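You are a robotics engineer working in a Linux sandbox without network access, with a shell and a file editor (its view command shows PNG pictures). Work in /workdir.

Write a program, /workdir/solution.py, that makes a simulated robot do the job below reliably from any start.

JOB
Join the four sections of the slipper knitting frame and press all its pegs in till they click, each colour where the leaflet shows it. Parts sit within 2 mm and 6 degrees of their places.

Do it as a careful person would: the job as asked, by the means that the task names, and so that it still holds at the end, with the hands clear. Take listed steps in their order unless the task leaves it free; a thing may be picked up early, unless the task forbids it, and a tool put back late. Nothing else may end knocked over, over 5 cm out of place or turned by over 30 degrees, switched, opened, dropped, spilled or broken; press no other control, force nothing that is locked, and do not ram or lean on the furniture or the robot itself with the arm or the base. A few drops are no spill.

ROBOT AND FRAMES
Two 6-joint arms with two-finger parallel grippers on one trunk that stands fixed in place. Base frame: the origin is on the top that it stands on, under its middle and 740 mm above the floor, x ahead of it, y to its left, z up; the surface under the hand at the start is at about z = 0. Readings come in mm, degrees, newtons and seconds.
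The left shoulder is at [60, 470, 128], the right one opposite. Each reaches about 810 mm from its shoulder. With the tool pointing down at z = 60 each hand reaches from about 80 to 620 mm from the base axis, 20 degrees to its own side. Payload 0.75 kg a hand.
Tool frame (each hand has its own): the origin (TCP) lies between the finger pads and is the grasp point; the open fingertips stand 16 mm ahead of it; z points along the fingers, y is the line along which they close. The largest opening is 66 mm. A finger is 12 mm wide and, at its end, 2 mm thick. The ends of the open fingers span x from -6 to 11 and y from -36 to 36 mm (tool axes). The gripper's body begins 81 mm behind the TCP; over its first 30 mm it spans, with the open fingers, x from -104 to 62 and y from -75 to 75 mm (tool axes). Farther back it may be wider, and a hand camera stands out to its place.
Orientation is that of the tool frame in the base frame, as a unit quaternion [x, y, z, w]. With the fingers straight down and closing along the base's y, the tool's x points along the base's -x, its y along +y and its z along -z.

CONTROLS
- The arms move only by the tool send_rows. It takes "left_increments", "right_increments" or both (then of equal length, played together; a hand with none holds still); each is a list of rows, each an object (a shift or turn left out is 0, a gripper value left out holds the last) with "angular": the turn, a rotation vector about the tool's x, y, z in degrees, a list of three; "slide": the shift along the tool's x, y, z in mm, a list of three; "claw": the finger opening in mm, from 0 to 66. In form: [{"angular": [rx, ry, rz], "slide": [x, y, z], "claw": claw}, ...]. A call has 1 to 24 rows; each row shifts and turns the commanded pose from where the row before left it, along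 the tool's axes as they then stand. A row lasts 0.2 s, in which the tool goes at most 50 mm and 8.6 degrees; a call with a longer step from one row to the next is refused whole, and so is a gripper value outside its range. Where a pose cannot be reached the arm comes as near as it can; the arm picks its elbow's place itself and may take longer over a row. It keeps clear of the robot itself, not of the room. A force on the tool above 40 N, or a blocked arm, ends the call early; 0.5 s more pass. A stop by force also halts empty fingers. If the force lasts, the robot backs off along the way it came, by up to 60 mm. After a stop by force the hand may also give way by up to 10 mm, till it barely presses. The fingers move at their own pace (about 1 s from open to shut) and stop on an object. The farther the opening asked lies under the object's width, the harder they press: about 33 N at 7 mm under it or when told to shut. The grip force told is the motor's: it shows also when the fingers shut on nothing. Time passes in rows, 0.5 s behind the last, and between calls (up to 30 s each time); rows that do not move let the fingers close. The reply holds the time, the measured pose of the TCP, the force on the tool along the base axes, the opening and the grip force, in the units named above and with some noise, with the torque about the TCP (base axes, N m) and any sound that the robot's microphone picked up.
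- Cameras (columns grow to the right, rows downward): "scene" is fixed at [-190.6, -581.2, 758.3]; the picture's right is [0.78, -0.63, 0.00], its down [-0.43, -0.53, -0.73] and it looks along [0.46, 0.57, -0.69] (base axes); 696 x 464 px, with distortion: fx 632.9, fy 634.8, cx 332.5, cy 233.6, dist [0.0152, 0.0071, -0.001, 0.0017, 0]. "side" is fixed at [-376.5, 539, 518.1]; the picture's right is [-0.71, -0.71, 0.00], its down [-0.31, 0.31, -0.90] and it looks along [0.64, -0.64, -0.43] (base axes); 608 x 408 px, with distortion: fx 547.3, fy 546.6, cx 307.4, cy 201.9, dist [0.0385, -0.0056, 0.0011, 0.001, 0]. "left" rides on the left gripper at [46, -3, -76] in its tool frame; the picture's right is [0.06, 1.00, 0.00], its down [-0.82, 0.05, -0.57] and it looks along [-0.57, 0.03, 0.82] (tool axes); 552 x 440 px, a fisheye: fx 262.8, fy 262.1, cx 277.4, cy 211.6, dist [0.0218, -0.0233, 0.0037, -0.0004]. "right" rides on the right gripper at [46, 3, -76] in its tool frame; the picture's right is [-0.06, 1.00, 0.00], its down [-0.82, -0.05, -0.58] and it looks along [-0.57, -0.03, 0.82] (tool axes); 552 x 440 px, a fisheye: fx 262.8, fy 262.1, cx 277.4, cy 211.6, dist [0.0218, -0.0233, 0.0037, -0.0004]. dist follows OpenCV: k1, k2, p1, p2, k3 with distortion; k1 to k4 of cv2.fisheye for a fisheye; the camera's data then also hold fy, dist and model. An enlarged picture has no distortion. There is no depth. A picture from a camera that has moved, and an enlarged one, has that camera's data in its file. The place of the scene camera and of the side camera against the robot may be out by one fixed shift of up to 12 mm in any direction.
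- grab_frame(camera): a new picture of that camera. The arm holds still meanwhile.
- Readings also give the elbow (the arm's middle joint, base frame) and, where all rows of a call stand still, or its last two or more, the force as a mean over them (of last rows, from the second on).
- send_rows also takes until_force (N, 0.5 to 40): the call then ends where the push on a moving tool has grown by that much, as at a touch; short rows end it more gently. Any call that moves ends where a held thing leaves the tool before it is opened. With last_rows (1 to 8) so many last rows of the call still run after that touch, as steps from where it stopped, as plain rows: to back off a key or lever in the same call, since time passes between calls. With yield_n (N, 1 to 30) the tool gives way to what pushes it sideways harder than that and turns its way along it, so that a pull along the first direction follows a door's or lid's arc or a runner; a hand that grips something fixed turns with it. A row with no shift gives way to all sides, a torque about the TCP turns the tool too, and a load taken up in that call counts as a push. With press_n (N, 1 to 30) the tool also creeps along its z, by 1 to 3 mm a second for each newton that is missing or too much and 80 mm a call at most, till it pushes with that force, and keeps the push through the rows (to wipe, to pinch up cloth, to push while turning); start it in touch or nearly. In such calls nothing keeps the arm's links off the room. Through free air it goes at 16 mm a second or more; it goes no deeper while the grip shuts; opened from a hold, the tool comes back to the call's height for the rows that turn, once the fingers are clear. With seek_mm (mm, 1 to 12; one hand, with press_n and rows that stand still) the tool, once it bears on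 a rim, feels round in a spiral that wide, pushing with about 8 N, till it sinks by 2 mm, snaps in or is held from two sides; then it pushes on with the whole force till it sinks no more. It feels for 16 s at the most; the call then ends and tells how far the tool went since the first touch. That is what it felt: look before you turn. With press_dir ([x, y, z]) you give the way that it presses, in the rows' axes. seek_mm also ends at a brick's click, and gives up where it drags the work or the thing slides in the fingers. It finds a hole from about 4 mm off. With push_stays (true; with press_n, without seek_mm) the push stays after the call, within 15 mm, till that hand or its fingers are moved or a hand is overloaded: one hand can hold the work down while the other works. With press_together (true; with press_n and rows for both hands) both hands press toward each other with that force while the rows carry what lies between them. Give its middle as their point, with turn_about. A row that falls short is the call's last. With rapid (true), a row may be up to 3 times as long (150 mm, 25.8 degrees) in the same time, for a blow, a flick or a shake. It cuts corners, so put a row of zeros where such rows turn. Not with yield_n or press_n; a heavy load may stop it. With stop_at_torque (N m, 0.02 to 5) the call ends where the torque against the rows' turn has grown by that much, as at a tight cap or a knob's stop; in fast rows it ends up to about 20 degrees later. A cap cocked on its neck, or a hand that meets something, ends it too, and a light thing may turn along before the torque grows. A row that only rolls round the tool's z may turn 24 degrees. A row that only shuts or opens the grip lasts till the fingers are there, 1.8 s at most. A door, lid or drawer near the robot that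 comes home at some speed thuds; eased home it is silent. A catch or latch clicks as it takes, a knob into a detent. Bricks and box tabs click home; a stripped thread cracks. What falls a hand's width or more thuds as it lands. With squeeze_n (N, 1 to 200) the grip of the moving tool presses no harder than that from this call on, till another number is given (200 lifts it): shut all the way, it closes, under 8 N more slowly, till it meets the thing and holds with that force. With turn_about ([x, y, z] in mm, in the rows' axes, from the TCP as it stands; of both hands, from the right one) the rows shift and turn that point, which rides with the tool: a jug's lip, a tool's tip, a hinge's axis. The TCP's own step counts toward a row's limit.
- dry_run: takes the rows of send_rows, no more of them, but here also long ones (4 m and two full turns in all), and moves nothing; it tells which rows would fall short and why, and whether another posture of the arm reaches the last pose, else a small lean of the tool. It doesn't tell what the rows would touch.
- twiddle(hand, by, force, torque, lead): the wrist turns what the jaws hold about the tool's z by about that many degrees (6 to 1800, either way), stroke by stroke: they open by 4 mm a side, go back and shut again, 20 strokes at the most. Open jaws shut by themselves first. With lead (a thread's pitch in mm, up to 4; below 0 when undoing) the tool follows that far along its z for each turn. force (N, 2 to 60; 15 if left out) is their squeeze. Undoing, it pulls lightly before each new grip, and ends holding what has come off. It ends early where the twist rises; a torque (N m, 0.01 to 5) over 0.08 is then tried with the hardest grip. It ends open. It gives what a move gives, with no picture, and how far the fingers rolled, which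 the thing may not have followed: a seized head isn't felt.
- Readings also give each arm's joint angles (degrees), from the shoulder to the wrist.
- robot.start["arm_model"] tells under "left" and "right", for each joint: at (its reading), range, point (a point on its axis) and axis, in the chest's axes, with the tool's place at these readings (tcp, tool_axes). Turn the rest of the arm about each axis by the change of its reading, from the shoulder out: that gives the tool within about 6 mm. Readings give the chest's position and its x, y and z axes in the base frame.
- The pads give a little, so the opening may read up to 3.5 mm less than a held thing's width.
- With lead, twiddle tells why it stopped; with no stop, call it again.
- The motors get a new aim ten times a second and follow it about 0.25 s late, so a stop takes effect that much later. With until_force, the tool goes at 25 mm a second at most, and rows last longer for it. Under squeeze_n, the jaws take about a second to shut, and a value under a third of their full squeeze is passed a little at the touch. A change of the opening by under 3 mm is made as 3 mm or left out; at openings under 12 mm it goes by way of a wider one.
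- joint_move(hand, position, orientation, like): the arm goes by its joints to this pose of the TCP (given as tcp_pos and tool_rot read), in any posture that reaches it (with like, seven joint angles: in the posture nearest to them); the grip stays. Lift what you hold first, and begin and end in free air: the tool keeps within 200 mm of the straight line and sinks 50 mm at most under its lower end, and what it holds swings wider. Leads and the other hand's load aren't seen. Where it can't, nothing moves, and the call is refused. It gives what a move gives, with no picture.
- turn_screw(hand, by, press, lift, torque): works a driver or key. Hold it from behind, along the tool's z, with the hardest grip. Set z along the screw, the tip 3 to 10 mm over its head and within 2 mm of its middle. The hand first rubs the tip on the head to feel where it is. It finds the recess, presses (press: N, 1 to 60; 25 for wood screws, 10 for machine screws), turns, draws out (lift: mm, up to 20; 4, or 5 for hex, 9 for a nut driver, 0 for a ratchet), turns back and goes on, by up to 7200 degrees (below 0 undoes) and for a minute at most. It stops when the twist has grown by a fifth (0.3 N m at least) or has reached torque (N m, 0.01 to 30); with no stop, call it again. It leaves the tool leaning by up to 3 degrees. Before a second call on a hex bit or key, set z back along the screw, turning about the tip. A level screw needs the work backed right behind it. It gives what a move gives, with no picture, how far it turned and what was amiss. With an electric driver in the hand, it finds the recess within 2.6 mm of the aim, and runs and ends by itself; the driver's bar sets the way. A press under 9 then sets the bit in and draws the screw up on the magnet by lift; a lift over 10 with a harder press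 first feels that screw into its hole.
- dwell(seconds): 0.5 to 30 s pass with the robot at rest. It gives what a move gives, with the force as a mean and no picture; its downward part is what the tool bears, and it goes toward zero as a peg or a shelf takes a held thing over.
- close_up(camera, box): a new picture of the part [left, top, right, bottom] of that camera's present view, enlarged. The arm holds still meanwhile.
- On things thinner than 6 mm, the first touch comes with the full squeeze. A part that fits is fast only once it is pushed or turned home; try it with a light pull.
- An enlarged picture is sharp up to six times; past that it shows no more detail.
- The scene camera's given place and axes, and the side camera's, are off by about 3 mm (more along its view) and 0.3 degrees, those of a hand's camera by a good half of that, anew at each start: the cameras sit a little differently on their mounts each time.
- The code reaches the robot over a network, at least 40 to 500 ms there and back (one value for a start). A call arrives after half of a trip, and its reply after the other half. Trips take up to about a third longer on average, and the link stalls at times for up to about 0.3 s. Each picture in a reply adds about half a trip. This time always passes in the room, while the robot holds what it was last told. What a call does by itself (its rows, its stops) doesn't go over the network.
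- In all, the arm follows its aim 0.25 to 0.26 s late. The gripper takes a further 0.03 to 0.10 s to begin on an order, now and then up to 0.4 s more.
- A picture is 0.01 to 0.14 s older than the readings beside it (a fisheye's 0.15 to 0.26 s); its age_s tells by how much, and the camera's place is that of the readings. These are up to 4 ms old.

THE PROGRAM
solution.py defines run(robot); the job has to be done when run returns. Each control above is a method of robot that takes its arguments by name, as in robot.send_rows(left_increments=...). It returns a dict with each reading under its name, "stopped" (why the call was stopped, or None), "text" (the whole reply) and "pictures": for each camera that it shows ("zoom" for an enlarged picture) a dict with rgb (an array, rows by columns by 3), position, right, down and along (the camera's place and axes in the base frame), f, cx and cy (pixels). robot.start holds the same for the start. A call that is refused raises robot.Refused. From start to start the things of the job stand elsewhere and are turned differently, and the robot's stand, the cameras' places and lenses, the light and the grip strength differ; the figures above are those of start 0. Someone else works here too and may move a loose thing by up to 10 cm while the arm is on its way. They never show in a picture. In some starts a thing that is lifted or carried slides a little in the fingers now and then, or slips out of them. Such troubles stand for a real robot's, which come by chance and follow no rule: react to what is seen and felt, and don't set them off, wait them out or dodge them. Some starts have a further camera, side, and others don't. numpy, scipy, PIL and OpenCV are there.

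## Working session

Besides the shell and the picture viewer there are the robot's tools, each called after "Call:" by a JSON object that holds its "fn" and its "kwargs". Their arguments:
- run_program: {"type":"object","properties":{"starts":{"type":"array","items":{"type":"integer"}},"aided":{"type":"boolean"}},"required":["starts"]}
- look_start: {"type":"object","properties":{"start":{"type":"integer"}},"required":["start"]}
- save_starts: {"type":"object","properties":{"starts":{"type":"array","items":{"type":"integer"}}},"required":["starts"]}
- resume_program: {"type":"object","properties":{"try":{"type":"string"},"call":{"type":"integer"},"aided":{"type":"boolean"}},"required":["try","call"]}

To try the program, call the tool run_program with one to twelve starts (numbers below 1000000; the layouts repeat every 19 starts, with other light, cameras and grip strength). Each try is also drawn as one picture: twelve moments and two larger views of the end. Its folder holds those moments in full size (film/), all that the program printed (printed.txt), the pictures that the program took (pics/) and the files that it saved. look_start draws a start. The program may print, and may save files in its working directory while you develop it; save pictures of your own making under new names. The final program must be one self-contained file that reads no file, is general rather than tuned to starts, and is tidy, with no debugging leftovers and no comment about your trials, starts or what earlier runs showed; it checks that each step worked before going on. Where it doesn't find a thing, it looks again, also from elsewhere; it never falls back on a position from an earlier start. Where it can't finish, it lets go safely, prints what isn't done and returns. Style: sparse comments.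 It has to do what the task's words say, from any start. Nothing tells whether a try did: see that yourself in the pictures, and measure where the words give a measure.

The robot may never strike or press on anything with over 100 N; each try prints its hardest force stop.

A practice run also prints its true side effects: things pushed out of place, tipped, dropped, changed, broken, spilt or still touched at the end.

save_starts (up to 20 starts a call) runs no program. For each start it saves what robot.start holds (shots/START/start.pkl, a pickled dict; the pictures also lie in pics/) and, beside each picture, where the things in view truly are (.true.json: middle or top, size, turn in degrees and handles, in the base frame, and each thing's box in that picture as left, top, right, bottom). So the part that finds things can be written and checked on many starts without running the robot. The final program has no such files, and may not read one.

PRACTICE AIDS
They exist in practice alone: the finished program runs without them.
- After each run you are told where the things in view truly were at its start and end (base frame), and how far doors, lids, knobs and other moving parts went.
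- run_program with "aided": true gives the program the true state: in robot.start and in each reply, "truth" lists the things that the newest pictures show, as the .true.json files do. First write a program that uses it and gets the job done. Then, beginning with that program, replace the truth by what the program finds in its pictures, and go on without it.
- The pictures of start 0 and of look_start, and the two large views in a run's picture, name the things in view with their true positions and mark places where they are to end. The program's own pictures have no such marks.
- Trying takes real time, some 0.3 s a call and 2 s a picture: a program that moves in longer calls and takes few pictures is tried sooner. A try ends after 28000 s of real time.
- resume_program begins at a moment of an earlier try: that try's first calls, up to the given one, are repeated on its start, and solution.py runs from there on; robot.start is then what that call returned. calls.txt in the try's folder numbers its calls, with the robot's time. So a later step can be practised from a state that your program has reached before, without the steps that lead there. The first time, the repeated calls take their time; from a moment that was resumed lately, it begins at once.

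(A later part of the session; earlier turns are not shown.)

```bash
cd /workdir; cat src/a_geo.py src/b_shapes.py
```

```text
"""Builds the slipper knitting frame: joins its four sections, then presses in the thirteen pegs.

All places are in the work mat's frame (origin on the table under its middle, x towards the
leaflet, z up), in millimetres. Poses are 4 x 4 matrices.
"""
from copy import copy
from functools import lru_cache
from itertools import product
from operator import itemgetter

import cv2
import numpy as np
from scipy.optimize import linprog

UP = np.array([0.0, 0.0, 1.0])
DEG = np.pi / 180
by_score = itemgetter(0)


# ---------------------------------------------------------------- geometry

def unit(v):
    return v / (np.linalg.norm(v, axis=-1, keepdims=True) + 1e-12)


def turn(axis, angle):
    """Rotation about x, y or z (0, 1, 2); the angle may be an array."""
    c, s = np.cos(angle), np.sin(angle)
    i, j = (axis + 1) % 3, (axis + 2) % 3
    R = np.zeros(np.shape(c) + (3, 3))
    R[..., axis, axis] = 1
    R[..., i, i], R[..., i, j], R[..., j, i], R[..., j, j] = c, -s, s, c
    return R


def rotation(v):
    return cv2.Rodrigues(np.array(v, float))[0]


def rotvec(R):
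    v = np.array([R[2, 1] - R[1, 2], R[0, 2] - R[2, 0], R[1, 0] - R[0, 1]]) / 2
    angle = np.arctan2(np.linalg.norm(v), (np.trace(R) - 1) / 2)
    return unit(v) * angle if angle < 3 else cv2.Rodrigues(np.ascontiguousarray(R))[0].ravel()


def pose(R, p):
    M = np.zeros(np.broadcast_shapes(np.shape(R)[:-2], np.shape(p)[:-1]) + (4, 4))
    M[..., :3, :3], M[..., :3, 3], M[..., 3, 3] = R, p, 1
    return M


def shift(x=0.0, y=0.0, z=0.0):
    return pose(np.eye(3), [x, y, z])


def planar(x, y, z, degrees):
    return pose(turn(2, degrees * DEG), [x, y, z])


def inv(M):
    return np.linalg.inv(M)


def apply(M, points):
    return np.asarray(points, float) @ M[:3, :3].T + M[:3, 3]


def apply_all(poses, points):
    return points @ poses[:, :3, :3].transpose(0, 2, 1) + poses[:, None, :3, 3]


def nudge(M, x):
    return M @ pose(rotation(x[3:6]), x[:3])


def offset(A, B):
    """The nudge that takes A to B."""
    D = inv(A) @ B
    return np.r_[D[:3, 3], rotvec(D[:3, :3])]


def heading(v):
    return np.arctan2(v[1], v[0]) / DEG


def wrap(degrees):
    return (degrees + 180) % 360 - 180


def pointing(yaw, tilt=0.0, lean=0.0):
    """Tool pointing down; its camera is on the side away from yaw, and rises with tilt."""
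    return turn(2, yaw * DEG) @ np.diag([-1.0, 1, -1]) @ turn(0, lean * DEG) @ turn(1, tilt * DEG)


def grid(*axes):
    return [a.ravel() for a in np.meshgrid(*axes, indexing='ij')]


def jacobian(function, x, step):
    value = function(x)
    columns = [(function(x + step * e) - value) / step for e in np.eye(len(x))]
    return value, np.stack(columns, -1)


# ---------------------------------------------------------------- pictures

@lru_cache(2)
def filtered(picture):
    """A picture without its grain: as it is, and split into brightness and colour."""
    smooth = cv2.GaussianBlur(picture.rgb.astype(np.float32), (0, 0), 0.9)
    grey = smooth.mean(2, keepdims=True)
    return smooth, np.concatenate([grey, 1.5 * (smooth - grey)], 2)


class Picture:
    def __init__(self, data):
        self.data, self.rgb = data, data['rgb']
        self.model = data.get('model')
        self.focal = np.array([data['f'], data.get('fy', data['f'])])
        self.centre = np.array([data['cx'], data['cy']])
        u, _, v = np.linalg.svd(np.array([data['right'], data['down'], data['along']], float).T)
        self.told = pose(u @ v, data['position'])
        self.camera = self.told
        self.size = np.array(self.rgb.shape[1::-1])
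        self.cover = np.full(self.rgb.shape[:2], -np.inf, np.float32)

    @property
    def smooth(self):
        return filtered(self)[0]

    @property
    def channels(self):
        return filtered(self)[1]

    def pixels(self, X):
        """Pixels of points given in the camera's frame."""
        xy, z = X[..., :2], X[..., 2:]
        if self.model == 'fisheye':
            r = np.linalg.norm(xy, axis=-1, keepdims=True) + 1e-12
            t = np.minimum(np.arctan2(r, z), 1.6)
            xy = xy / r * t * np.polyval(np.r_[self.data['dist'][::-1], 1], t * t)
        else:
            xy = xy / np.maximum(z, 1e-3)
        if self.model == 'radial':
            k1, k2, p1, p2, k3 = self.data['dist']
            a, b = np.clip(xy[..., :1], -2, 2), np.clip(xy[..., 1:], -2, 2)
            r2 = a * a + b * b
            xy = xy * np.polyval([k3, k2, k1, 1], r2) + np.concatenate(
                [2 * p1 * a * b + p2 * (r2 + 2 * a * a), p1 * (r2 + 2 * b * b) + 2 * p2 * a * b], -1)
        return xy * self.focal + self.centre

    def project(self, points):
        return self.pixels(apply(inv(self.camera), points))

    def shows(self, uv, z):
        """Whether points of height z at these pixels are in view and not hidden."""
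        cell = np.clip(uv, 0, self.size - 1).astype(int)
        return ((uv > 3) & (uv < self.size - 4)).all(-1) & (z > self.cover[cell[..., 1], cell[..., 0]])

    def sees(self, points):
        return self.shows(self.project(points), points[..., 2])

    def hide(self, solids, margin):
        """Leaves out what lies behind and below these convex clouds of points."""
        cover, pad = np.full_like(self.cover, -np.inf), np.array(grid(*[(-margin, margin)] * 3)).T
        for solid in sorted(solids, key=lambda solid: solid[:, 2].max()):
            X = apply(inv(self.camera), (solid[:, None] + pad).reshape(-1, 3))
            if X[:, 2].max() > 5:
                hull = cv2.convexHull(np.clip(self.pixels(X), -9e3, 9e3).astype(np.int32))
                cv2.fillConvexPoly(cover, hull, float(solid[:, 2].max()))
        self.cover = np.maximum(self.cover, cover)

    def behind(self, parts):
        """The same picture without what the racks and these parts hide."""
        picture = copy(self)
        picture.hide(MAT.rack_tops + [piece for part in parts for piece in part.pieces()], 0.8)
        return picture

    def sample(self, image, uv):
        uv = np.clip(uv, -1e4, 1e4).astype(np.float32)
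        return cv2.remap(image, uv[..., 0], uv[..., 1], cv2.INTER_LINEAR,
                         borderMode=cv2.BORDER_REPLICATE)

    def edges(self, uv, normals, reach):
        """Distance along each normal to the best edge within reach, and that edge's strength."""
        steps = np.arange(-reach - 1, reach + 1.01)
        line = uv[:, None] + steps[:, None] * normals[:, None]
        along = normals[:, None, ::-1] * [-1, 1]
        profile = sum(self.sample(self.channels, line + k * along) for k in (-1.2, 0, 1.2)) / 3
        g = np.linalg.norm(np.diff(profile, axis=1), axis=2)
        g /= 2 * np.sqrt(profile[..., 0].mean(1, keepdims=True) + 4)
        at = steps[1:-2] + 0.5
        peak = (g[:, 1:-1] >= g[:, :-2]) & (g[:, 1:-1] > g[:, 2:])
        score = peak * np.sqrt(g[:, 1:-1]) * np.exp(-(at / reach) ** 2)
        k, i = score.argmax(1), np.arange(len(uv))
        a, b, c = g[i, k], g[i, k + 1], g[i, k + 2]
        fine = np.clip(0.5 * (a - c) / np.minimum(a - 2 * b + c, -1e-6), -0.5, 0.5)
        return at[k] + fine, np.where(score.max(1) > 0, b, 0)

    def outline(self, shape, M):
        """The shape's visible edges at M: their points on it, pixels, normals and weights."""
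        local = inv(self.camera) @ M
        points, tangents, weights = shape.contour(inv(local)[:3, 3])
        uv = self.pixels(apply(local, points))
        along = unit(self.pixels(apply(local, points + 0.05 * tangents)) - uv)
        ok = (weights > 0) & self.shows(uv, apply(M, points)[:, 2])
        return points[ok], uv[ok], along[ok, ::-1] * [-1, 1], weights[ok]

    def fit(self, shape, M, spread, reaches=(12, 8, 6, 4, 3, 2, 2), about=None):
        """Moves the shape till its edges lie on the picture's.

        spread is how far each nudge of the first guess may be off. Gives the pose, the share
        of the edges that were found, and the information that they hold about a nudge.
        """
        about = M if about is None else about
        prior = np.diag(1 / np.array(spread, float) ** 2)
        view = inv(self.camera)
        for reach in reaches:
            points, uv, normals, weights = self.outline(shape, M)
            if len(uv) < 20:
                return M, 0.0, np.zeros((6, 6))
            distance, strength = self.edges(uv, normals, reach)
            found = uv + distance[:, None] * normals
            trust = np.clip((strength - 0.05) / 0.15, 0, 1)
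            scale = 0.3 * reach
            for _ in range(3):
                miss, J = jacobian(
                    lambda x: ((self.pixels(apply(view @ nudge(M, x), points)) - found)
                               * normals).sum(1), np.zeros(6), 1e-4)
                w = weights * trust / (1 + (miss / scale) ** 2) ** 2 / max(1, scale) ** 2
                information = J.T @ (J * w[:, None])
                M = nudge(M, -np.linalg.solve(information + prior,
                                              J.T @ (w * miss) + prior @ offset(about, M)))
        share = np.average((np.abs(miss) < 1) * trust, weights=weights)
        return M, share, information


# ---------------------------------------------------------------- the kit's shapes

MAT_HALF, MAT_TOP, RACK_HEIGHT = np.array([117.5, 327.3]), 8.0, 10.5
RACKS = [(62.2, 165, 11.3, 106.3, 6), (62.2, -165, 11.3, 106.3, 6), (-20, -255, 11.3, 11.3, 1)]
LEAFLET = 165.0
THICK, RING, HALF_STRAIGHT, STEM, PEG_RADIUS = 18.0, 36.0, 28.0, 11.0, 6.0


def arc(radius, first, last, count, x=0.0):
    t = np.linspace(first, last, count) * DEG
    return list(zip(x + radius * np.cos(t), radius * np.sin(t)))


def box(a, b):
    return np.array([(a, -b), (a, b), (-a, b), (-a, -b)], float)


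def at_height(xy, z):
    return np.c_[xy, np.zeros(len(xy)) + z]


def along_polygon(corners, step):
    """Evenly spread points of a counter-clockwise polygon, with tangents and outward normals."""
    sides = np.roll(corners, -1, 0) - corners
    counts = np.maximum(1, np.round(np.linalg.norm(sides, axis=1) / step)).astype(int)
    points = [a + d * (np.arange(n)[:, None] + 0.5) / n for a, d, n in zip(corners, sides, counts)]
    tangents = np.repeat(unit(sides), counts, 0)
    return np.vstack(points), tangents, tangents[:, ::-1] * [1, -1]


def circles(centres, radius, z, count):
    u = np.array(arc(1, 0, 360, count + 1)[:-1])
    points = (np.reshape(centres, (-1, 1, 2)) + radius * u).reshape(-1, 2)
    return at_height(points, z), at_height(np.tile(u[:, ::-1] * [1, -1], (len(centres), 1)), 0)


class Section:
    """A flat piece with chamfered edges and holes; its origin lies in its underside."""
    chamfer, hole_radius = 0.4, 3.74

    def __init__(self, corners, holes):
        self.corners, self.holes = np.array(corners, float), np.array(holes, float)
        self.rim, self.tangents, self.normals = along_polygon(self.corners, 1.2)
        self.low = self.corners.min(0) - 1
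        inside = np.zeros((4 * (self.corners.max(0) - self.low + 1)[::-1]).astype(int), np.uint8)
        cv2.fillPoly(inside, [np.round(64 * (self.corners - self.low)).astype(np.int32)], 1, shift=4)
        self.inside = cv2.erode(inside, np.ones((3, 3)))
        self.middle = np.r_[np.argwhere(inside).mean(0)[::-1] / 4 + self.low, THICK / 2]
        self.solid = np.vstack([at_height(self.rim, 0), at_height(self.rim, THICK)])
        self.pieces = [self.solid[np.linalg.norm(self.solid[:, :2] - seed, axis=1) < 16]
                       for seed in (self.rim - 10 * self.normals)[::10]]

    def covers(self, xy):
        cell = np.round(4 * (xy - self.low)).astype(int)
        cell = np.clip(cell, 0, np.array(self.inside.shape[::-1]) - 1)
        return self.inside[cell[..., 1], cell[..., 0]] > 0

    def hides(self, points, eye):
        rays = eye - points
        k = (np.linspace(0.5, THICK - 0.7, 12) - points[:, 2:]) / rays[:, 2:]
        crossings = points[:, None, :2] + k[..., None] * rays[:, None, :2]
        return ((k > 0) & (k < 1) & self.covers(crossings)).any(1)

    def contour(self, eye):
        c = self.chamfer
        facing = ((eye[:2] - self.rim) * self.normals).sum(1)
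        inset = np.where(facing > 0, c / 2, np.where(-facing > eye[2] - THICK, c, 0))
        top = at_height(self.rim - self.normals * inset[:, None], THICK - c + inset)
        inset = np.where(facing > eye[2], c, 0)
        bottom = at_height(self.rim - self.normals * inset[:, None], c - inset)
        holes, round_holes = circles(self.holes, self.hole_radius, THICK - c, 16)
        tangents = at_height(self.tangents, 0)
        weights = np.r_[np.where(facing > 0, 0.3, 1), (facing > 0) & ~self.hides(bottom, eye),
                        np.ones(len(holes))]
        return np.vstack([top, bottom, holes]), np.vstack([tangents, tangents, round_holes]), weights


def straight_section():
    half = [(28, -11.1), (28, -4.5), (20.87, -7.15), (20.87, 7.15), (28, 4.5), (28, 11.1)]
    return Section(half + [(-x, -y) for x, y in half], [(13.04, 0), (-13.04, 0)])


def end_section(lug):
    """Half a ring round the origin on the side of +x; its tenons point along -x."""
    def tenon(y):
        return [(0, y + 3.75), (-7.0, y + 6.4), (-7.0, y - 6.4), (0, y - 3.75)]
    outer, holes = arc(47, -90, 90, 70), arc(36.09, -67.44, 67.44, 4)
    if lug:
        outer = arc(47, -90, -11, 30) + arc(8.98, -90, 90, 16, 61.92) + arc(47, 11, 90, 30)
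        holes.append((62.04, 0))
    return Section(outer + tenon(RING) + arc(24.87, 90, -90, 40) + tenon(-RING), holes)


class Peg:
    """A turned peg along z, with its origin at the tip of the stem."""

    def __init__(self, length):
        self.length = n = length
        self.profile = np.array([(0, 0), (2.4, 0), (3.52, 1.17), (3.52, 11), (6, 11.01),
                                 (6, 13.1), (4.6, 15.15), (4.6, n - 7), (6, n - 5),
                                 (6, n - 2), (4, n), (0, n + 1e-6)])
        self.sides = np.diff(self.profile, axis=0)
        self.normals = unit(self.sides[:, ::-1] * [1, -1])
        self.middle = np.array([0, 0, (n + 5) / 2])
        self.solid = np.vstack([circles([(0, 0)], self.radius(z), z, 12)[0]
                                for z in np.linspace(0.01, n - 0.01, 30)])
        self.pieces = [self.solid[k:k + 72] for k in range(0, 360, 60)]

    def radius(self, z):
        return np.interp(z, self.profile[1:-1, 1], self.profile[1:-1, 0], left=-9, right=-9)

    def hides(self, points, eye):
        Q = points[:, None] + unit(eye - points)[:, None] * np.arange(0.8, 45, 0.8)[:, None]
        return (np.hypot(Q[..., 0], Q[..., 1]) < self.radius(Q[..., 2]) - 0.12).any(1)

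    def screens(self, points, eye):
        """Whether the lines of sight to these points pass close by the peg."""
        run = (eye - points)[:, :2] * (self.length - points[:, 2:]) / (eye[2] - points[:, 2:])
        k = np.clip(-(points[:, :2] * run).sum(1) / ((run ** 2).sum(1) + 1e-9), 0, 1)
        return np.linalg.norm(points[:, :2] + k[:, None] * run, axis=1) < PEG_RADIUS + 0.8

    def contour(self, eye):
        away, azimuth = np.hypot(eye[0], eye[1]) + 1e-9, np.arctan2(eye[1], eye[0])
        points, tangents, seen = [], [], []
        for (r, z), (dr, dz), (nr, nz) in zip(self.profile[1:], self.sides[1:-1], self.normals[1:]):
            graze = (r * nr - nz * (eye[2] - z)) / (nr * away + 1e-12)
            if abs(graze) < 1:
                count = int(np.hypot(dr, dz) / 0.8) + 1
                k = (np.arange(count) + 0.5) / count
                for side in (1, -1):
                    a = azimuth + side * np.arccos(graze)
                    u = np.array([np.cos(a), np.sin(a)])
                    points.append(at_height((r + k * dr)[:, None] * u, z + k * dz))
                    tangents.append(np.tile(-side * unit(np.r_[dr * u, dz]), (count, 1)))
                    seen.append(np.ones(count, bool))
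        ring, round_ring = circles([(0, 0)], 1, 0, 36)
        for j, (r, z) in enumerate(self.profile[1:-1]):
            (dr0, dz0), (dr1, dz1) = self.sides[j:j + 2]
            if dr0 * dz1 > dz0 * dr1:
                below, above = (nr * (ring @ eye - r) + nz * (eye[2] - z) > 0
                                for nr, nz in self.normals[j:j + 2])
                points.append(r * ring + z * UP)
                tangents.append(round_ring * np.where(below, 1, -1)[:, None])
                seen.append(below != above)
        seen = np.concatenate(seen)
        points, tangents = np.vstack(points)[seen], np.vstack(tangents)[seen]
        return points, tangents, 1.0 * ~self.hides(points, eye)


class Standing:
    """A peg in a hole, from its collar up to some height."""

    def __init__(self, peg, top=np.inf):
        self.peg, self.top = peg, top

    def contour(self, eye):
        points, tangents, weights = self.peg.contour(eye)
        keep = (points[:, 2] > STEM) & (points[:, 2] < self.top)
        return points[keep], tangents[keep], weights[keep]


class Joined:
    """Some of the parts of a frame, with the edges left out that the others touch or hide."""

    def __init__(self, members, frame, M):
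        self.places = {part: inv(M) @ part.pose for part in frame}
        self.members = members

    def contour(self, eye):
        found = []
        for part in self.members:
            M, shape = self.places[part], Standing(part.shape, 24) if part.is_peg else part.shape
            points, tangents, weights = shape.contour(apply(inv(M), eye))
            found.append((apply(M, points), tangents @ M[:3, :3].T, weights, np.full(len(points), part)))
        points, tangents, weights, owners = (np.concatenate(column) for column in zip(*found))
        beside = points + 2.5 * np.cross(tangents, UP)
        of_section = np.array([not part.is_peg for part in owners])
        for other, M in self.places.items():
            local, view = apply(inv(M), points), apply(inv(M), eye)
            if other.is_peg:
                hidden = other.shape.screens(local, view)
            else:
                hidden = of_section & (other.shape.hides(local, view)
                                       | other.shape.covers(apply(inv(M), beside)[:, :2]))
            weights = weights * (~hidden | (owners == other))
        return points, tangents, weights


class Mat:
    """The felt's border and the wooden racks on it."""

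    def __init__(self):
        self.border = along_polygon(box(*MAT_HALF), 6.5)
        racks = [along_polygon(box(a, b) + (x, y), 5.6) for x, y, a, b, _ in RACKS]
        self.racks = [np.vstack(column) for column in zip(*racks)]
        self.holes = [(x, y + 38 * (k - (n - 1) / 2)) for x, y, _, _, n in RACKS for k in range(n)]
        self.rack_tops = [at_height(box(a, b / n) + (x, y + b / n * (2 * k + 1 - n)), MAT_TOP + RACK_HEIGHT)
                          for x, y, a, b, n in RACKS for k in range(n)]

    def contour(self, eye):
        rim, tangents, normals = self.racks
        facing = ((eye[:2] - rim) * normals).sum(1) > 0
        holes, round_holes = circles(self.holes, 3.3, MAT_TOP + RACK_HEIGHT, 8)
        points = [at_height(self.border[0], MAT_TOP),
                  at_height(rim, MAT_TOP + RACK_HEIGHT * ~facing), holes]
        tangents = [at_height(self.border[1], 0), at_height(tangents, 0), round_holes]
        weights = np.r_[np.ones(len(points[0])), np.where(facing, 0.4, 1), np.ones(len(holes))]
        return np.vstack(points), np.vstack(tangents), weights

    def search(self, picture, guesses, margin):
        """Of many poses of the mat, the one with dark felt inside and light things around it."""
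        rim, normals = (np.vstack([self.border[k], self.racks[k] * (1 - k)])[::2] for k in (0, 2))
        sides = [at_height(rim + k * margin * normals, MAT_TOP) for k in (1, -1)]
        grey = cv2.GaussianBlur(picture.channels[..., 0], (0, 0), 1.5)
        local = inv(picture.camera) @ guesses
        uv = [picture.pixels(apply_all(local, side)) for side in sides]
        step = picture.sample(grey, uv[0]) - picture.sample(grey, uv[1])
        score = (np.clip(step, -50, 50) * picture.shows(uv[0], 0) * picture.shows(uv[1], 0)).sum(1)
        return guesses[score.argmax()]


MAT = Mat()
SHAPES = {'lugged': end_section(True), 'plain': end_section(False), 'straight': straight_section(),
          'white': Peg(45), 'orange': Peg(45), 'yellow': Peg(33)}
KIT = {'lugged': 1, 'plain': 1, 'straight': 2, 'white': 8, 'orange': 4, 'yellow': 1}


def locate_mat(picture):
    """The mat's pose in the robot's base frame, from a fixed camera."""
    x, y, yaw = grid(np.arange(170, 430, 8), np.arange(-200, 201, 8), np.arange(-12, 13, 3))
    M = MAT.search(picture, pose(turn(2, yaw * DEG), np.c_[x, y, 0 * x]), 8)
    M, share, _ = picture.fit(MAT, M, (10, 10, 0.1, 1e-3, 1e-3, 0.05), (8, 6, 4, 3, 2))
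    return M, share
```

```bash
cd /workdir; cat src/c_arm.py src/d_room.py
```

```text
# ---------------------------------------------------------------- arms

SLACK = np.array([0.25, 0.55, 0.34, 0.11, 0.11, 0.3]) * DEG
STIFFNESS = np.array([3.5, 3.5, 3.8, 1.0, 1.8, 1.0]) / DEG
JOINT_LOW = np.array([-150, -95, 8, -135, 18, -168]) * DEG
JOINT_HIGH = np.array([150, 66, 165, 135, 120, 168]) * DEG
SIGHT = np.array([-np.sin(7 * DEG), 0, np.cos(7 * DEG)])
TIP = 16.0


class Setback(Exception):
    """A step did not work out and has to be tried afresh."""


class Stopped(Setback):
    """A move ended early, by force or because the held part left the fingers."""


def finger_outline(opening, sides, depths, across=(0, 1), out=(0, 1)):
    """Points of the fingers' sections at these distances behind their tips."""
    side, d, across, out = grid(sides, depths, across, out)
    taper = np.minimum(d, 62)
    low, high = -1.7 - 0.17 * taper, 8.6 + 0.28 * taper
    return np.c_[low + across * (high - low), side * (opening / 2 + out * (2 + 0.32 * taper)), TIP - d]


class Linkage:
    """Waist, shoulder, elbow and a spherical wrist; all angles are zero with the arm upright."""

    def __init__(self, model, chest):
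        used = [k for k, (low, high) in enumerate(model['range']) if high - low > 10]
        back, points = np.eye(4), []
        for k in used:
            point = np.array(model['point'][k], float)
            points.append(apply(back, point))
            R = rotation(unit(np.array(model['axis'][k], float)) * -model['at'][k] * DEG)
            back = back @ pose(R, point - R @ point)
        self.shoulder = points[1] + chest
        self.upper = (points[2] - points[1]) * [1, 0, 1]
        self.fore = points[4][2] - points[2][2]
        self.hand = apply(back, model['tcp'])[2] - points[4][2]

    def chain(self, q):
        waist = turn(2, q[..., 0])
        elbow = self.shoulder + waist @ turn(1, q[..., 1]) @ self.upper
        forearm = waist @ turn(1, q[..., 1] + q[..., 2])
        wrist = elbow + self.fore * forearm[..., 2]
        R = forearm @ turn(2, q[..., 3]) @ turn(1, q[..., 4]) @ turn(2, q[..., 5])
        return waist[..., 1], elbow, forearm, wrist, R

    def forward(self, q):
        *_, wrist, R = self.chain(q)
        return pose(R, wrist + self.hand * R[..., 2])

    def inverse(self, M):
        w = M[..., :3, 3] - self.hand * M[..., :3, 2] - self.shoulder
        a, b, d = np.linalg.norm(self.upper), self.fore, np.linalg.norm(w, axis=-1)
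        waist = np.arctan2(w[..., 1], w[..., 0])
        slope = np.arccos(w[..., 2] / d)
        upper = slope - np.arccos(np.clip((a * a + d * d - b * b) / (2 * a * d), -1, 1))
        fore = slope + np.arccos(np.clip((b * b + d * d - a * a) / (2 * b * d), -1, 1))
        shoulder = upper - np.arctan2(self.upper[0], self.upper[2])
        R = turn(1, -fore) @ turn(2, -waist) @ M[..., :3, :3]
        return np.stack([waist, shoulder, fore - shoulder, np.arctan2(R[..., 1, 2], R[..., 0, 2]),
                         np.arccos(np.clip(R[..., 2, 2], -1, 1)),
                         np.arctan2(R[..., 2, 1], -R[..., 2, 0])], -1)

    def axes(self, q):
        """Each joint's axis and a point on it."""
        pitch, elbow, forearm, wrist, R = self.chain(q)
        wrist_pitch = (forearm @ turn(2, q[..., 3]))[..., 1]
        axes = np.stack([0 * pitch + UP, pitch, pitch, forearm[..., 2], wrist_pitch, R[..., 2]], -2)
        shoulder = 0 * elbow + self.shoulder
        return axes, np.stack([shoulder, shoulder, elbow, wrist, wrist, wrist], -2)

    def weight_torques(self, q):
        """Roughly what the arm's own weight puts on each joint, in N m."""
        axes, points = self.axes(q)
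        shoulder, elbow, wrist = (points[..., k, :] for k in (1, 2, 3))
        masses = [(1, 0.79, 0.26 * shoulder + 0.74 * elbow), (2, 0.73, 0.37 * elbow + 0.63 * wrist),
                  (5, 0.71, wrist + self.chain(q)[4] @ np.array([-22.0, 0, 98]))]
        return sum((np.arange(6) <= last)
                   * (np.cross(centre[..., None, :] - points, -9.81e-3 * kg * UP) * axes).sum(-1)
                   for last, kg, centre in masses)


class Arm:
    """One arm, with a model of how its true pose differs from the one that it reads."""

    # Base pose, joint offsets, joint flex per N m, camera mount.
    SPREAD = np.r_[20, 20, 3, np.array([0.5, 0.5, 1.5, 1, 3, 3, 3, 3, 3]) * DEG,
                   np.array([0.01, 0.2, 0.3, 0.5, 0.5, 0.5]) * DEG, 1.7, 1.7, 2.2, [0.2 * DEG] * 3]

    def __init__(self, robot, side, base):
        self.robot, self.side, self.reply = robot, side, robot.start
        self.links = Linkage(robot.start['arm_model'][side], robot.start['chest position'])
        self.first_base, self.errors, self.sightings = base, np.zeros(24), []
        self.aim, self.strained, self.clicks = self.joints(), False, 0
        self.mount = inv(self.read_pose()) @ Picture(robot.start['pictures'][side]).told
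        self.pictures_taken = 1
        self.shoulder = apply(base, self.links.shoulder)

    def reading(self, name):
        return np.array(self.reply[f'{self.side}_{name}'], float)

    def read_pose(self):
        *v, w = unit(self.reading('tool_rot'))
        R = rotation(2 * np.arctan2(np.linalg.norm(v), w) * unit(np.array(v)))
        return pose(R, self.reading('tcp_pos'))

    def joints(self):
        return self.links.inverse(self.read_pose())

    def bend(self, q, errors):
        return errors[6:12] + errors[12:18] * (self.links.weight_torques(q) - [0, 5, 3, 0, 0, 0])

    def true_pose(self, q, errors=None):
        errors = self.errors if errors is None else errors
        return nudge(self.first_base, errors) @ self.links.forward(q + self.bend(q, errors))

    def camera_pose(self, q, errors=None):
        errors = self.errors if errors is None else errors
        return self.true_pose(q, errors) @ nudge(self.mount, errors[18:])

    def joints_for(self, M):
        q = self.links.inverse(inv(nudge(self.first_base, self.errors)) @ M)
        return q - self.bend(q - self.bend(q, self.errors), self.errors)

    def pose(self):
        return self.true_pose(self.joints())

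    def margin(self, M):
        """How far the nearest joint is from its limit at these tool poses, in degrees."""
        q = self.joints_for(M)
        bent = q[..., 2] - np.arctan2(self.links.upper[0], self.links.upper[2]) - 22 * DEG
        return np.minimum(np.minimum(q - JOINT_LOW, JOINT_HIGH - q).min(-1), bent) / DEG

    # ------------------------------------------------------------ motion

    def play(self, rows):
        self.reply = self.robot.send_rows(**{self.side + '_increments': rows})
        self.clicks += any(sound in str(self.reply.get('heard')) for sound in ('snap', 'click'))
        if self.reply['stopped']:
            self.aim = self.joints()
            raise Stopped(self.reply['stopped'])

    def send(self, aims, claw=None):
        """Plays rows that take the motors' aim through these joint angles."""
        rows, last = [], self.links.forward(self.aim)
        for M in self.links.forward(np.array(aims)):
            x = offset(last, M)
            count = int(max(np.linalg.norm(x[:3]) / 48, np.linalg.norm(x[3:]) / (8.3 * DEG))) + 1
            for between in [nudge(last, x * k / count) for k in range(1, count + 1)]:
                x = offset(last, between)
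                rows.append({'slide': x[:3].tolist(), 'angular': (x[3:] / DEG).tolist()})
                last = between
        if claw is not None:
            rows[0]['claw'] = float(claw)
        self.aim = aims[-1]
        for k in range(0, len(rows), 24):
            self.play(rows[k:k + 24])

    def drive(self, goals, rest=2, claw=None):
        """Takes the joints through these readings; each aim leads its joint by the friction."""
        q, lead, aims = self.joints(), np.zeros(6), []
        if not self.strained:
            self.aim = (self.aim + q) / 2
        self.strained = False
        for goal in goals:
            lead = np.where(np.abs(goal - q) > 0.03 * DEG, np.sign(goal - q) * SLACK, lead)
            aims.append(goal + lead)
            q = goal
        self.send(aims + aims[-1:] * rest + [q], claw)

    def follow(self, poses, **options):
        self.drive(self.joints_for(np.array(poses)), **options)

    def path(self, A, B, step=30.0):
        """Poses on the straight line from A to B, turned as the joints would turn them."""
        qa, qb = self.joints_for(A), self.joints_for(B)
        count = int(max(np.linalg.norm(B[:3, 3] - A[:3, 3]) / step,
                        np.abs(qb - qa).max() / (6.5 * DEG))) + 1
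        k = np.arange(1, count + 1)[:, None] / count
        R = self.true_pose(qa + k * (qb - qa))[:, :3, :3]
        return list(pose(R, A[:3, 3] + k * (B[:3, 3] - A[:3, 3])))

    def move(self, M, step=30.0, **options):
        self.follow(self.path(self.pose(), M, step), **options)

    def settle(self, M, within, tries=4):
        for _ in range(tries):
            if np.linalg.norm(self.pose()[:3, 3] - M[:3, 3]) < within:
                break
            self.follow([M])

    def rates(self, point):
        """How a point of the tool moves and turns for each joint, per radian."""
        q = self.joints()
        base = nudge(self.first_base, self.errors)
        axes, points = self.links.axes(q + self.bend(q, self.errors))
        axes = axes @ base[:3, :3].T
        return np.cross(axes, apply(self.pose(), point) - apply(base, points)).T, axes.T

    def landing(self, point, z):
        """Where a point of the tool comes to the height z if the shoulder alone lowers it."""
        here, velocity = apply(self.pose(), point), self.rates(point)[0][:, 1]
        return here + velocity * (z - here[2]) / velocity[2]

    def trim(self, point, by, twist=None):
        """Shifts a point's landing place a little with the wrist, whose joints stick least."""
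        moves, turns = self.rates(point)
        moves = moves - np.outer(moves[:, 1], moves[2]) / moves[2, 1]
        step = np.zeros(6)
        if twist is None:
            step[3:5] = np.linalg.solve(moves[:2, 3:5], by[:2])
        else:
            step[3:] = np.linalg.solve(np.vstack([moves[:2, 3:], turns[2, 3:]]), np.r_[by[:2], twist])
        self.drive([self.joints() + step.clip(-3 * DEG, 3 * DEG)])

    def sink(self, point, depth):
        """Lowers a point of the tool with the shoulder alone; the other joints stay stuck."""
        step = np.eye(6)[1] * -depth / self.rates(point)[0][2, 1]
        q, count = self.joints(), int(abs(depth) / 2.5) + 1
        self.drive([q + step * k / count for k in range(1, count + 1)])

    def lean_on(self, point, newtons, aside=(0, 0)):
        """Adds a straight downward push at a point of the tool, straining each joint by its load."""
        step = -newtons * 1e-3 * self.rates(point)[0][2] / STIFFNESS
        step += self.joints_for(shift(*aside) @ self.pose()) - self.joints_for(self.pose())
        count, self.strained = int(newtons / 3) + 1, True
        self.send([self.aim + step * min(1, k / count) for k in range(1, count + 3)])

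    def set_claw(self, opening):
        self.play([{'claw': float(opening)}])

    # ------------------------------------------------------------ camera

    def picture(self, points=None):
        """A picture from the hand's camera, enlarged to just hold these points if any are given."""
        if points is None:
            data = self.robot.grab_frame(camera=self.side)['pictures'][self.side]
        else:
            whole = Picture(self.robot.start['pictures'][self.side])
            uv = whole.pixels(apply(inv(self.camera_pose(self.joints())), points))
            half = np.clip(np.ptp(uv, axis=0).max() / 2, 46, whole.size.min() / 2)
            middle = np.clip((uv.min(0) + uv.max(0)) / 2, half, whole.size - half)
            frame = np.r_[middle - half, middle + half].astype(int).tolist()
            data = self.robot.close_up(camera=self.side, box=frame)['pictures']['zoom']
        picture = Picture(data)
        if self.pictures_taken < 20:
            self.pictures_taken += 1
            self.mount = nudge(self.mount, offset(self.mount, inv(self.read_pose()) @ picture.told)
                               / self.pictures_taken)
        picture.joints = self.links.inverse(picture.told @ inv(self.mount))
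        self.place(picture)
        self.mask_fingers(picture)
        keep(self, picture)
        return picture

    def place(self, picture):
        picture.tool = self.true_pose(picture.joints)
        picture.camera = self.camera_pose(picture.joints)

    def mask_fingers(self, picture):
        picture.hide([apply(picture.tool, finger_outline(self.reading('opening'), [side], (d, d + 10)))
                      for side in (1, -1) for d in range(0, 80, 10)], 1.3)
        if picture.model == 'fisheye':
            v, u = np.indices(picture.cover.shape) - picture.centre[::-1, None, None]
            picture.cover[(np.hypot(u, v) > 1.05 * picture.focal[0]) | (v > 0.4 * picture.focal[1])] = np.inf

    def sight_mat(self, picture):
        """Where the camera truly was against the mat, and how sure that is; None if not found."""
        self.place(picture)
        M, reaches = np.eye(4), (8, 6, 4, 3, 2, 2)
        if len(self.sightings) < 4:
            tilts = np.array(grid(*[np.arange(-9, 9.1, 1.2)] * 2, np.arange(-6, 6.1, 2))).T * DEG
            swings = pose(turn(0, tilts[:, 0]) @ turn(1, tilts[:, 1]) @ turn(2, tilts[:, 2]), 0 * tilts)
            M = MAT.search(picture, picture.camera @ swings @ inv(picture.camera), 6)
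            reaches = (12, 10) + reaches
        M, share, information = max(
            (picture.fit(MAT, M @ shift(y=y), (20, 20, 10, 0.05, 0.05, 0.05), reaches)
             for y in ((0, -12, 12) if len(self.sightings) < 8 else (0,))), key=lambda f: f[1])
        log('  mat', self.side, round(share, 2), offset(picture.camera, inv(M) @ picture.camera) / [1, 1, 1, DEG, DEG, DEG])
        if share < 0.55:
            return None
        camera = inv(M) @ picture.camera
        lever = jacobian(lambda x: offset(camera, nudge(np.eye(4), -x) @ camera), np.zeros(6), 1e-4)[1]
        doubt = 2 * lever @ inv(information + 1e-4 * np.eye(6)) @ lever.T
        doubt += np.diag([0.3] * 3 + [0.06 * DEG] * 3) ** 2
        return picture.joints, camera, inv(np.linalg.cholesky(doubt))

    def calibrate(self, pictures, afresh=False):
        """Fits the arm's errors to whole pictures of the mat, with or without the earlier ones."""
        found = [s for s in map(self.sight_mat, pictures) if s is not None]
        if not found:
            return
        self.sightings = found if afresh else self.sightings + found
        q, cameras, scales = (np.array(column) for column in zip(*self.sightings))

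        def misses(x):
            D = inv(cameras) @ self.camera_pose(q, x * self.SPREAD)
            twist = (D[:, [2, 0, 1], [1, 2, 0]] - D[:, [1, 2, 0], [2, 0, 1]]) / 2
            return (scales @ np.c_[D[:, :3, 3], twist][..., None]).ravel()

        x = np.zeros(24)
        for round_ in range(7):
            miss, J = jacobian(misses, x, 1e-4)
            w = np.repeat(1 / (1 + (round_ > 1) * (miss.reshape(-1, 6) ** 2).mean(1) / 4), 6)
            x -= np.linalg.solve(J.T @ (J * w[:, None]) + np.eye(24), J.T @ (w * miss) + x)
        self.errors = x * self.SPREAD
        self.misfit = np.sqrt((miss.reshape(-1, 6) ** 2).mean(1))


# ---------------------------------------------------------------- what is in the way

def block(x, y, z, step):
    """Points on the faces of a box given by its three ranges."""
    ranges = np.array([x, y, z], float)
    points = np.array(grid(*[np.linspace(a, b, int((b - a) / step) + 2) for a, b in ranges])).T
    return points[np.isclose(points[..., None], ranges).any((1, 2))]


GRIPPER_BODY = np.vstack([block((-32, 32), (-77, 77), (-98, -66), 9),
                          block((30, 63), (-13, 13), (-92, -68), 9),
                          block((-105, -30), (-25, 25), (-127, -80), 9),
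                          block((-42, 42), (-42, 42), (-230, -100), 25)])


def finger_points(opening):
    return finger_outline(opening, (-1, 1), [0, 2, 4, 7, 10, 14, 18, 24, 30, 38, 46, 55, 65, 75],
                          np.linspace(0, 1, 7), (0, 0.5, 1))


class Part:
    def __init__(self, kind, M, share=1.0):
        self.kind, self.pose, self.share = kind, M, share
        self.fitted, self.clicked, self.failures = False, False, 0
        self.grasp = self.held = None

    @property
    def shape(self):
        return SHAPES[self.kind]

    @property
    def is_peg(self):
        return isinstance(self.shape, Peg)

    @property
    def middle(self):
        return apply(self.pose, self.shape.middle)

    def solid(self):
        return apply(self.pose, self.shape.solid)

    def pieces(self):
        return [apply(self.pose, piece) for piece in self.shape.pieces]

    def gap(self):
        """How far it seems to float above the table, mat or racks."""
        solid = self.solid()
        return (solid[:, 2] - BARE.under(solid, -3)).min()


class Relief:
    """A height map of the table with the racks and some parts, plus posts and the leaflet."""
    LOW, CELLS = np.array([-420, -620]), (800, 1240)

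    def __init__(self, parts=(), posts=(), leaflet=1e4, blocks=()):
        self.posts, self.leaflet, self.widened = posts, leaflet, {}
        blocks = [*blocks, (box(*MAT_HALF), MAT_TOP)]
        blocks += [(box(a, b) + (x, y), MAT_TOP + RACK_HEIGHT) for x, y, a, b, _ in RACKS]
        for part in parts:
            if part.is_peg:
                blocks += [(cv2.convexHull(np.float32(piece[:, :2]))[:, 0], piece[:, 2].max())
                           for piece in part.pieces()]
            else:
                blocks.append((apply(part.pose, at_height(part.shape.corners, THICK / 2))[:, :2],
                               part.solid()[:, 2].max()))
        self.height = np.zeros(self.CELLS[::-1], np.float32)
        for corners, z in sorted(blocks, key=lambda block: block[1]):
            cv2.fillPoly(self.height, [np.int32(np.round(16 * (corners - self.LOW)))], float(z), shift=4)

    def under(self, points, margin=0):
        """The greatest height within the margin of each point; the least if the margin is below 0."""
        if margin not in self.widened:
            disc = cv2.getStructuringElement(cv2.MORPH_ELLIPSE, (2 * abs(margin) + 1,) * 2)
            self.widened[margin] = (cv2.erode if margin < 0 else cv2.dilate)(self.height, disc)
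        cell = np.clip(np.round(points[..., :2] - self.LOW).astype(int), 0, np.array(self.CELLS) - 1)
        return self.widened[margin][cell[..., 1], cell[..., 0]]

    def room(self, points, margin):
        """The least free space under or beside these points."""
        z = points[..., 2]
        free = np.minimum(z - self.under(points, margin),
                          np.maximum(self.leaflet + 0.47 * z - points[..., 0], z - 270))
        for (x, y), radius, top in self.posts:
            beside = np.hypot(points[..., 0] - x, points[..., 1] - y) - radius
            free = np.minimum(free, np.maximum(beside, z - top))
        return free.min(-1)

    def hand_room(self, M, opening):
        return min(self.room(apply(M, GRIPPER_BODY), 6), self.room(apply(M, finger_points(opening)), 3))
```

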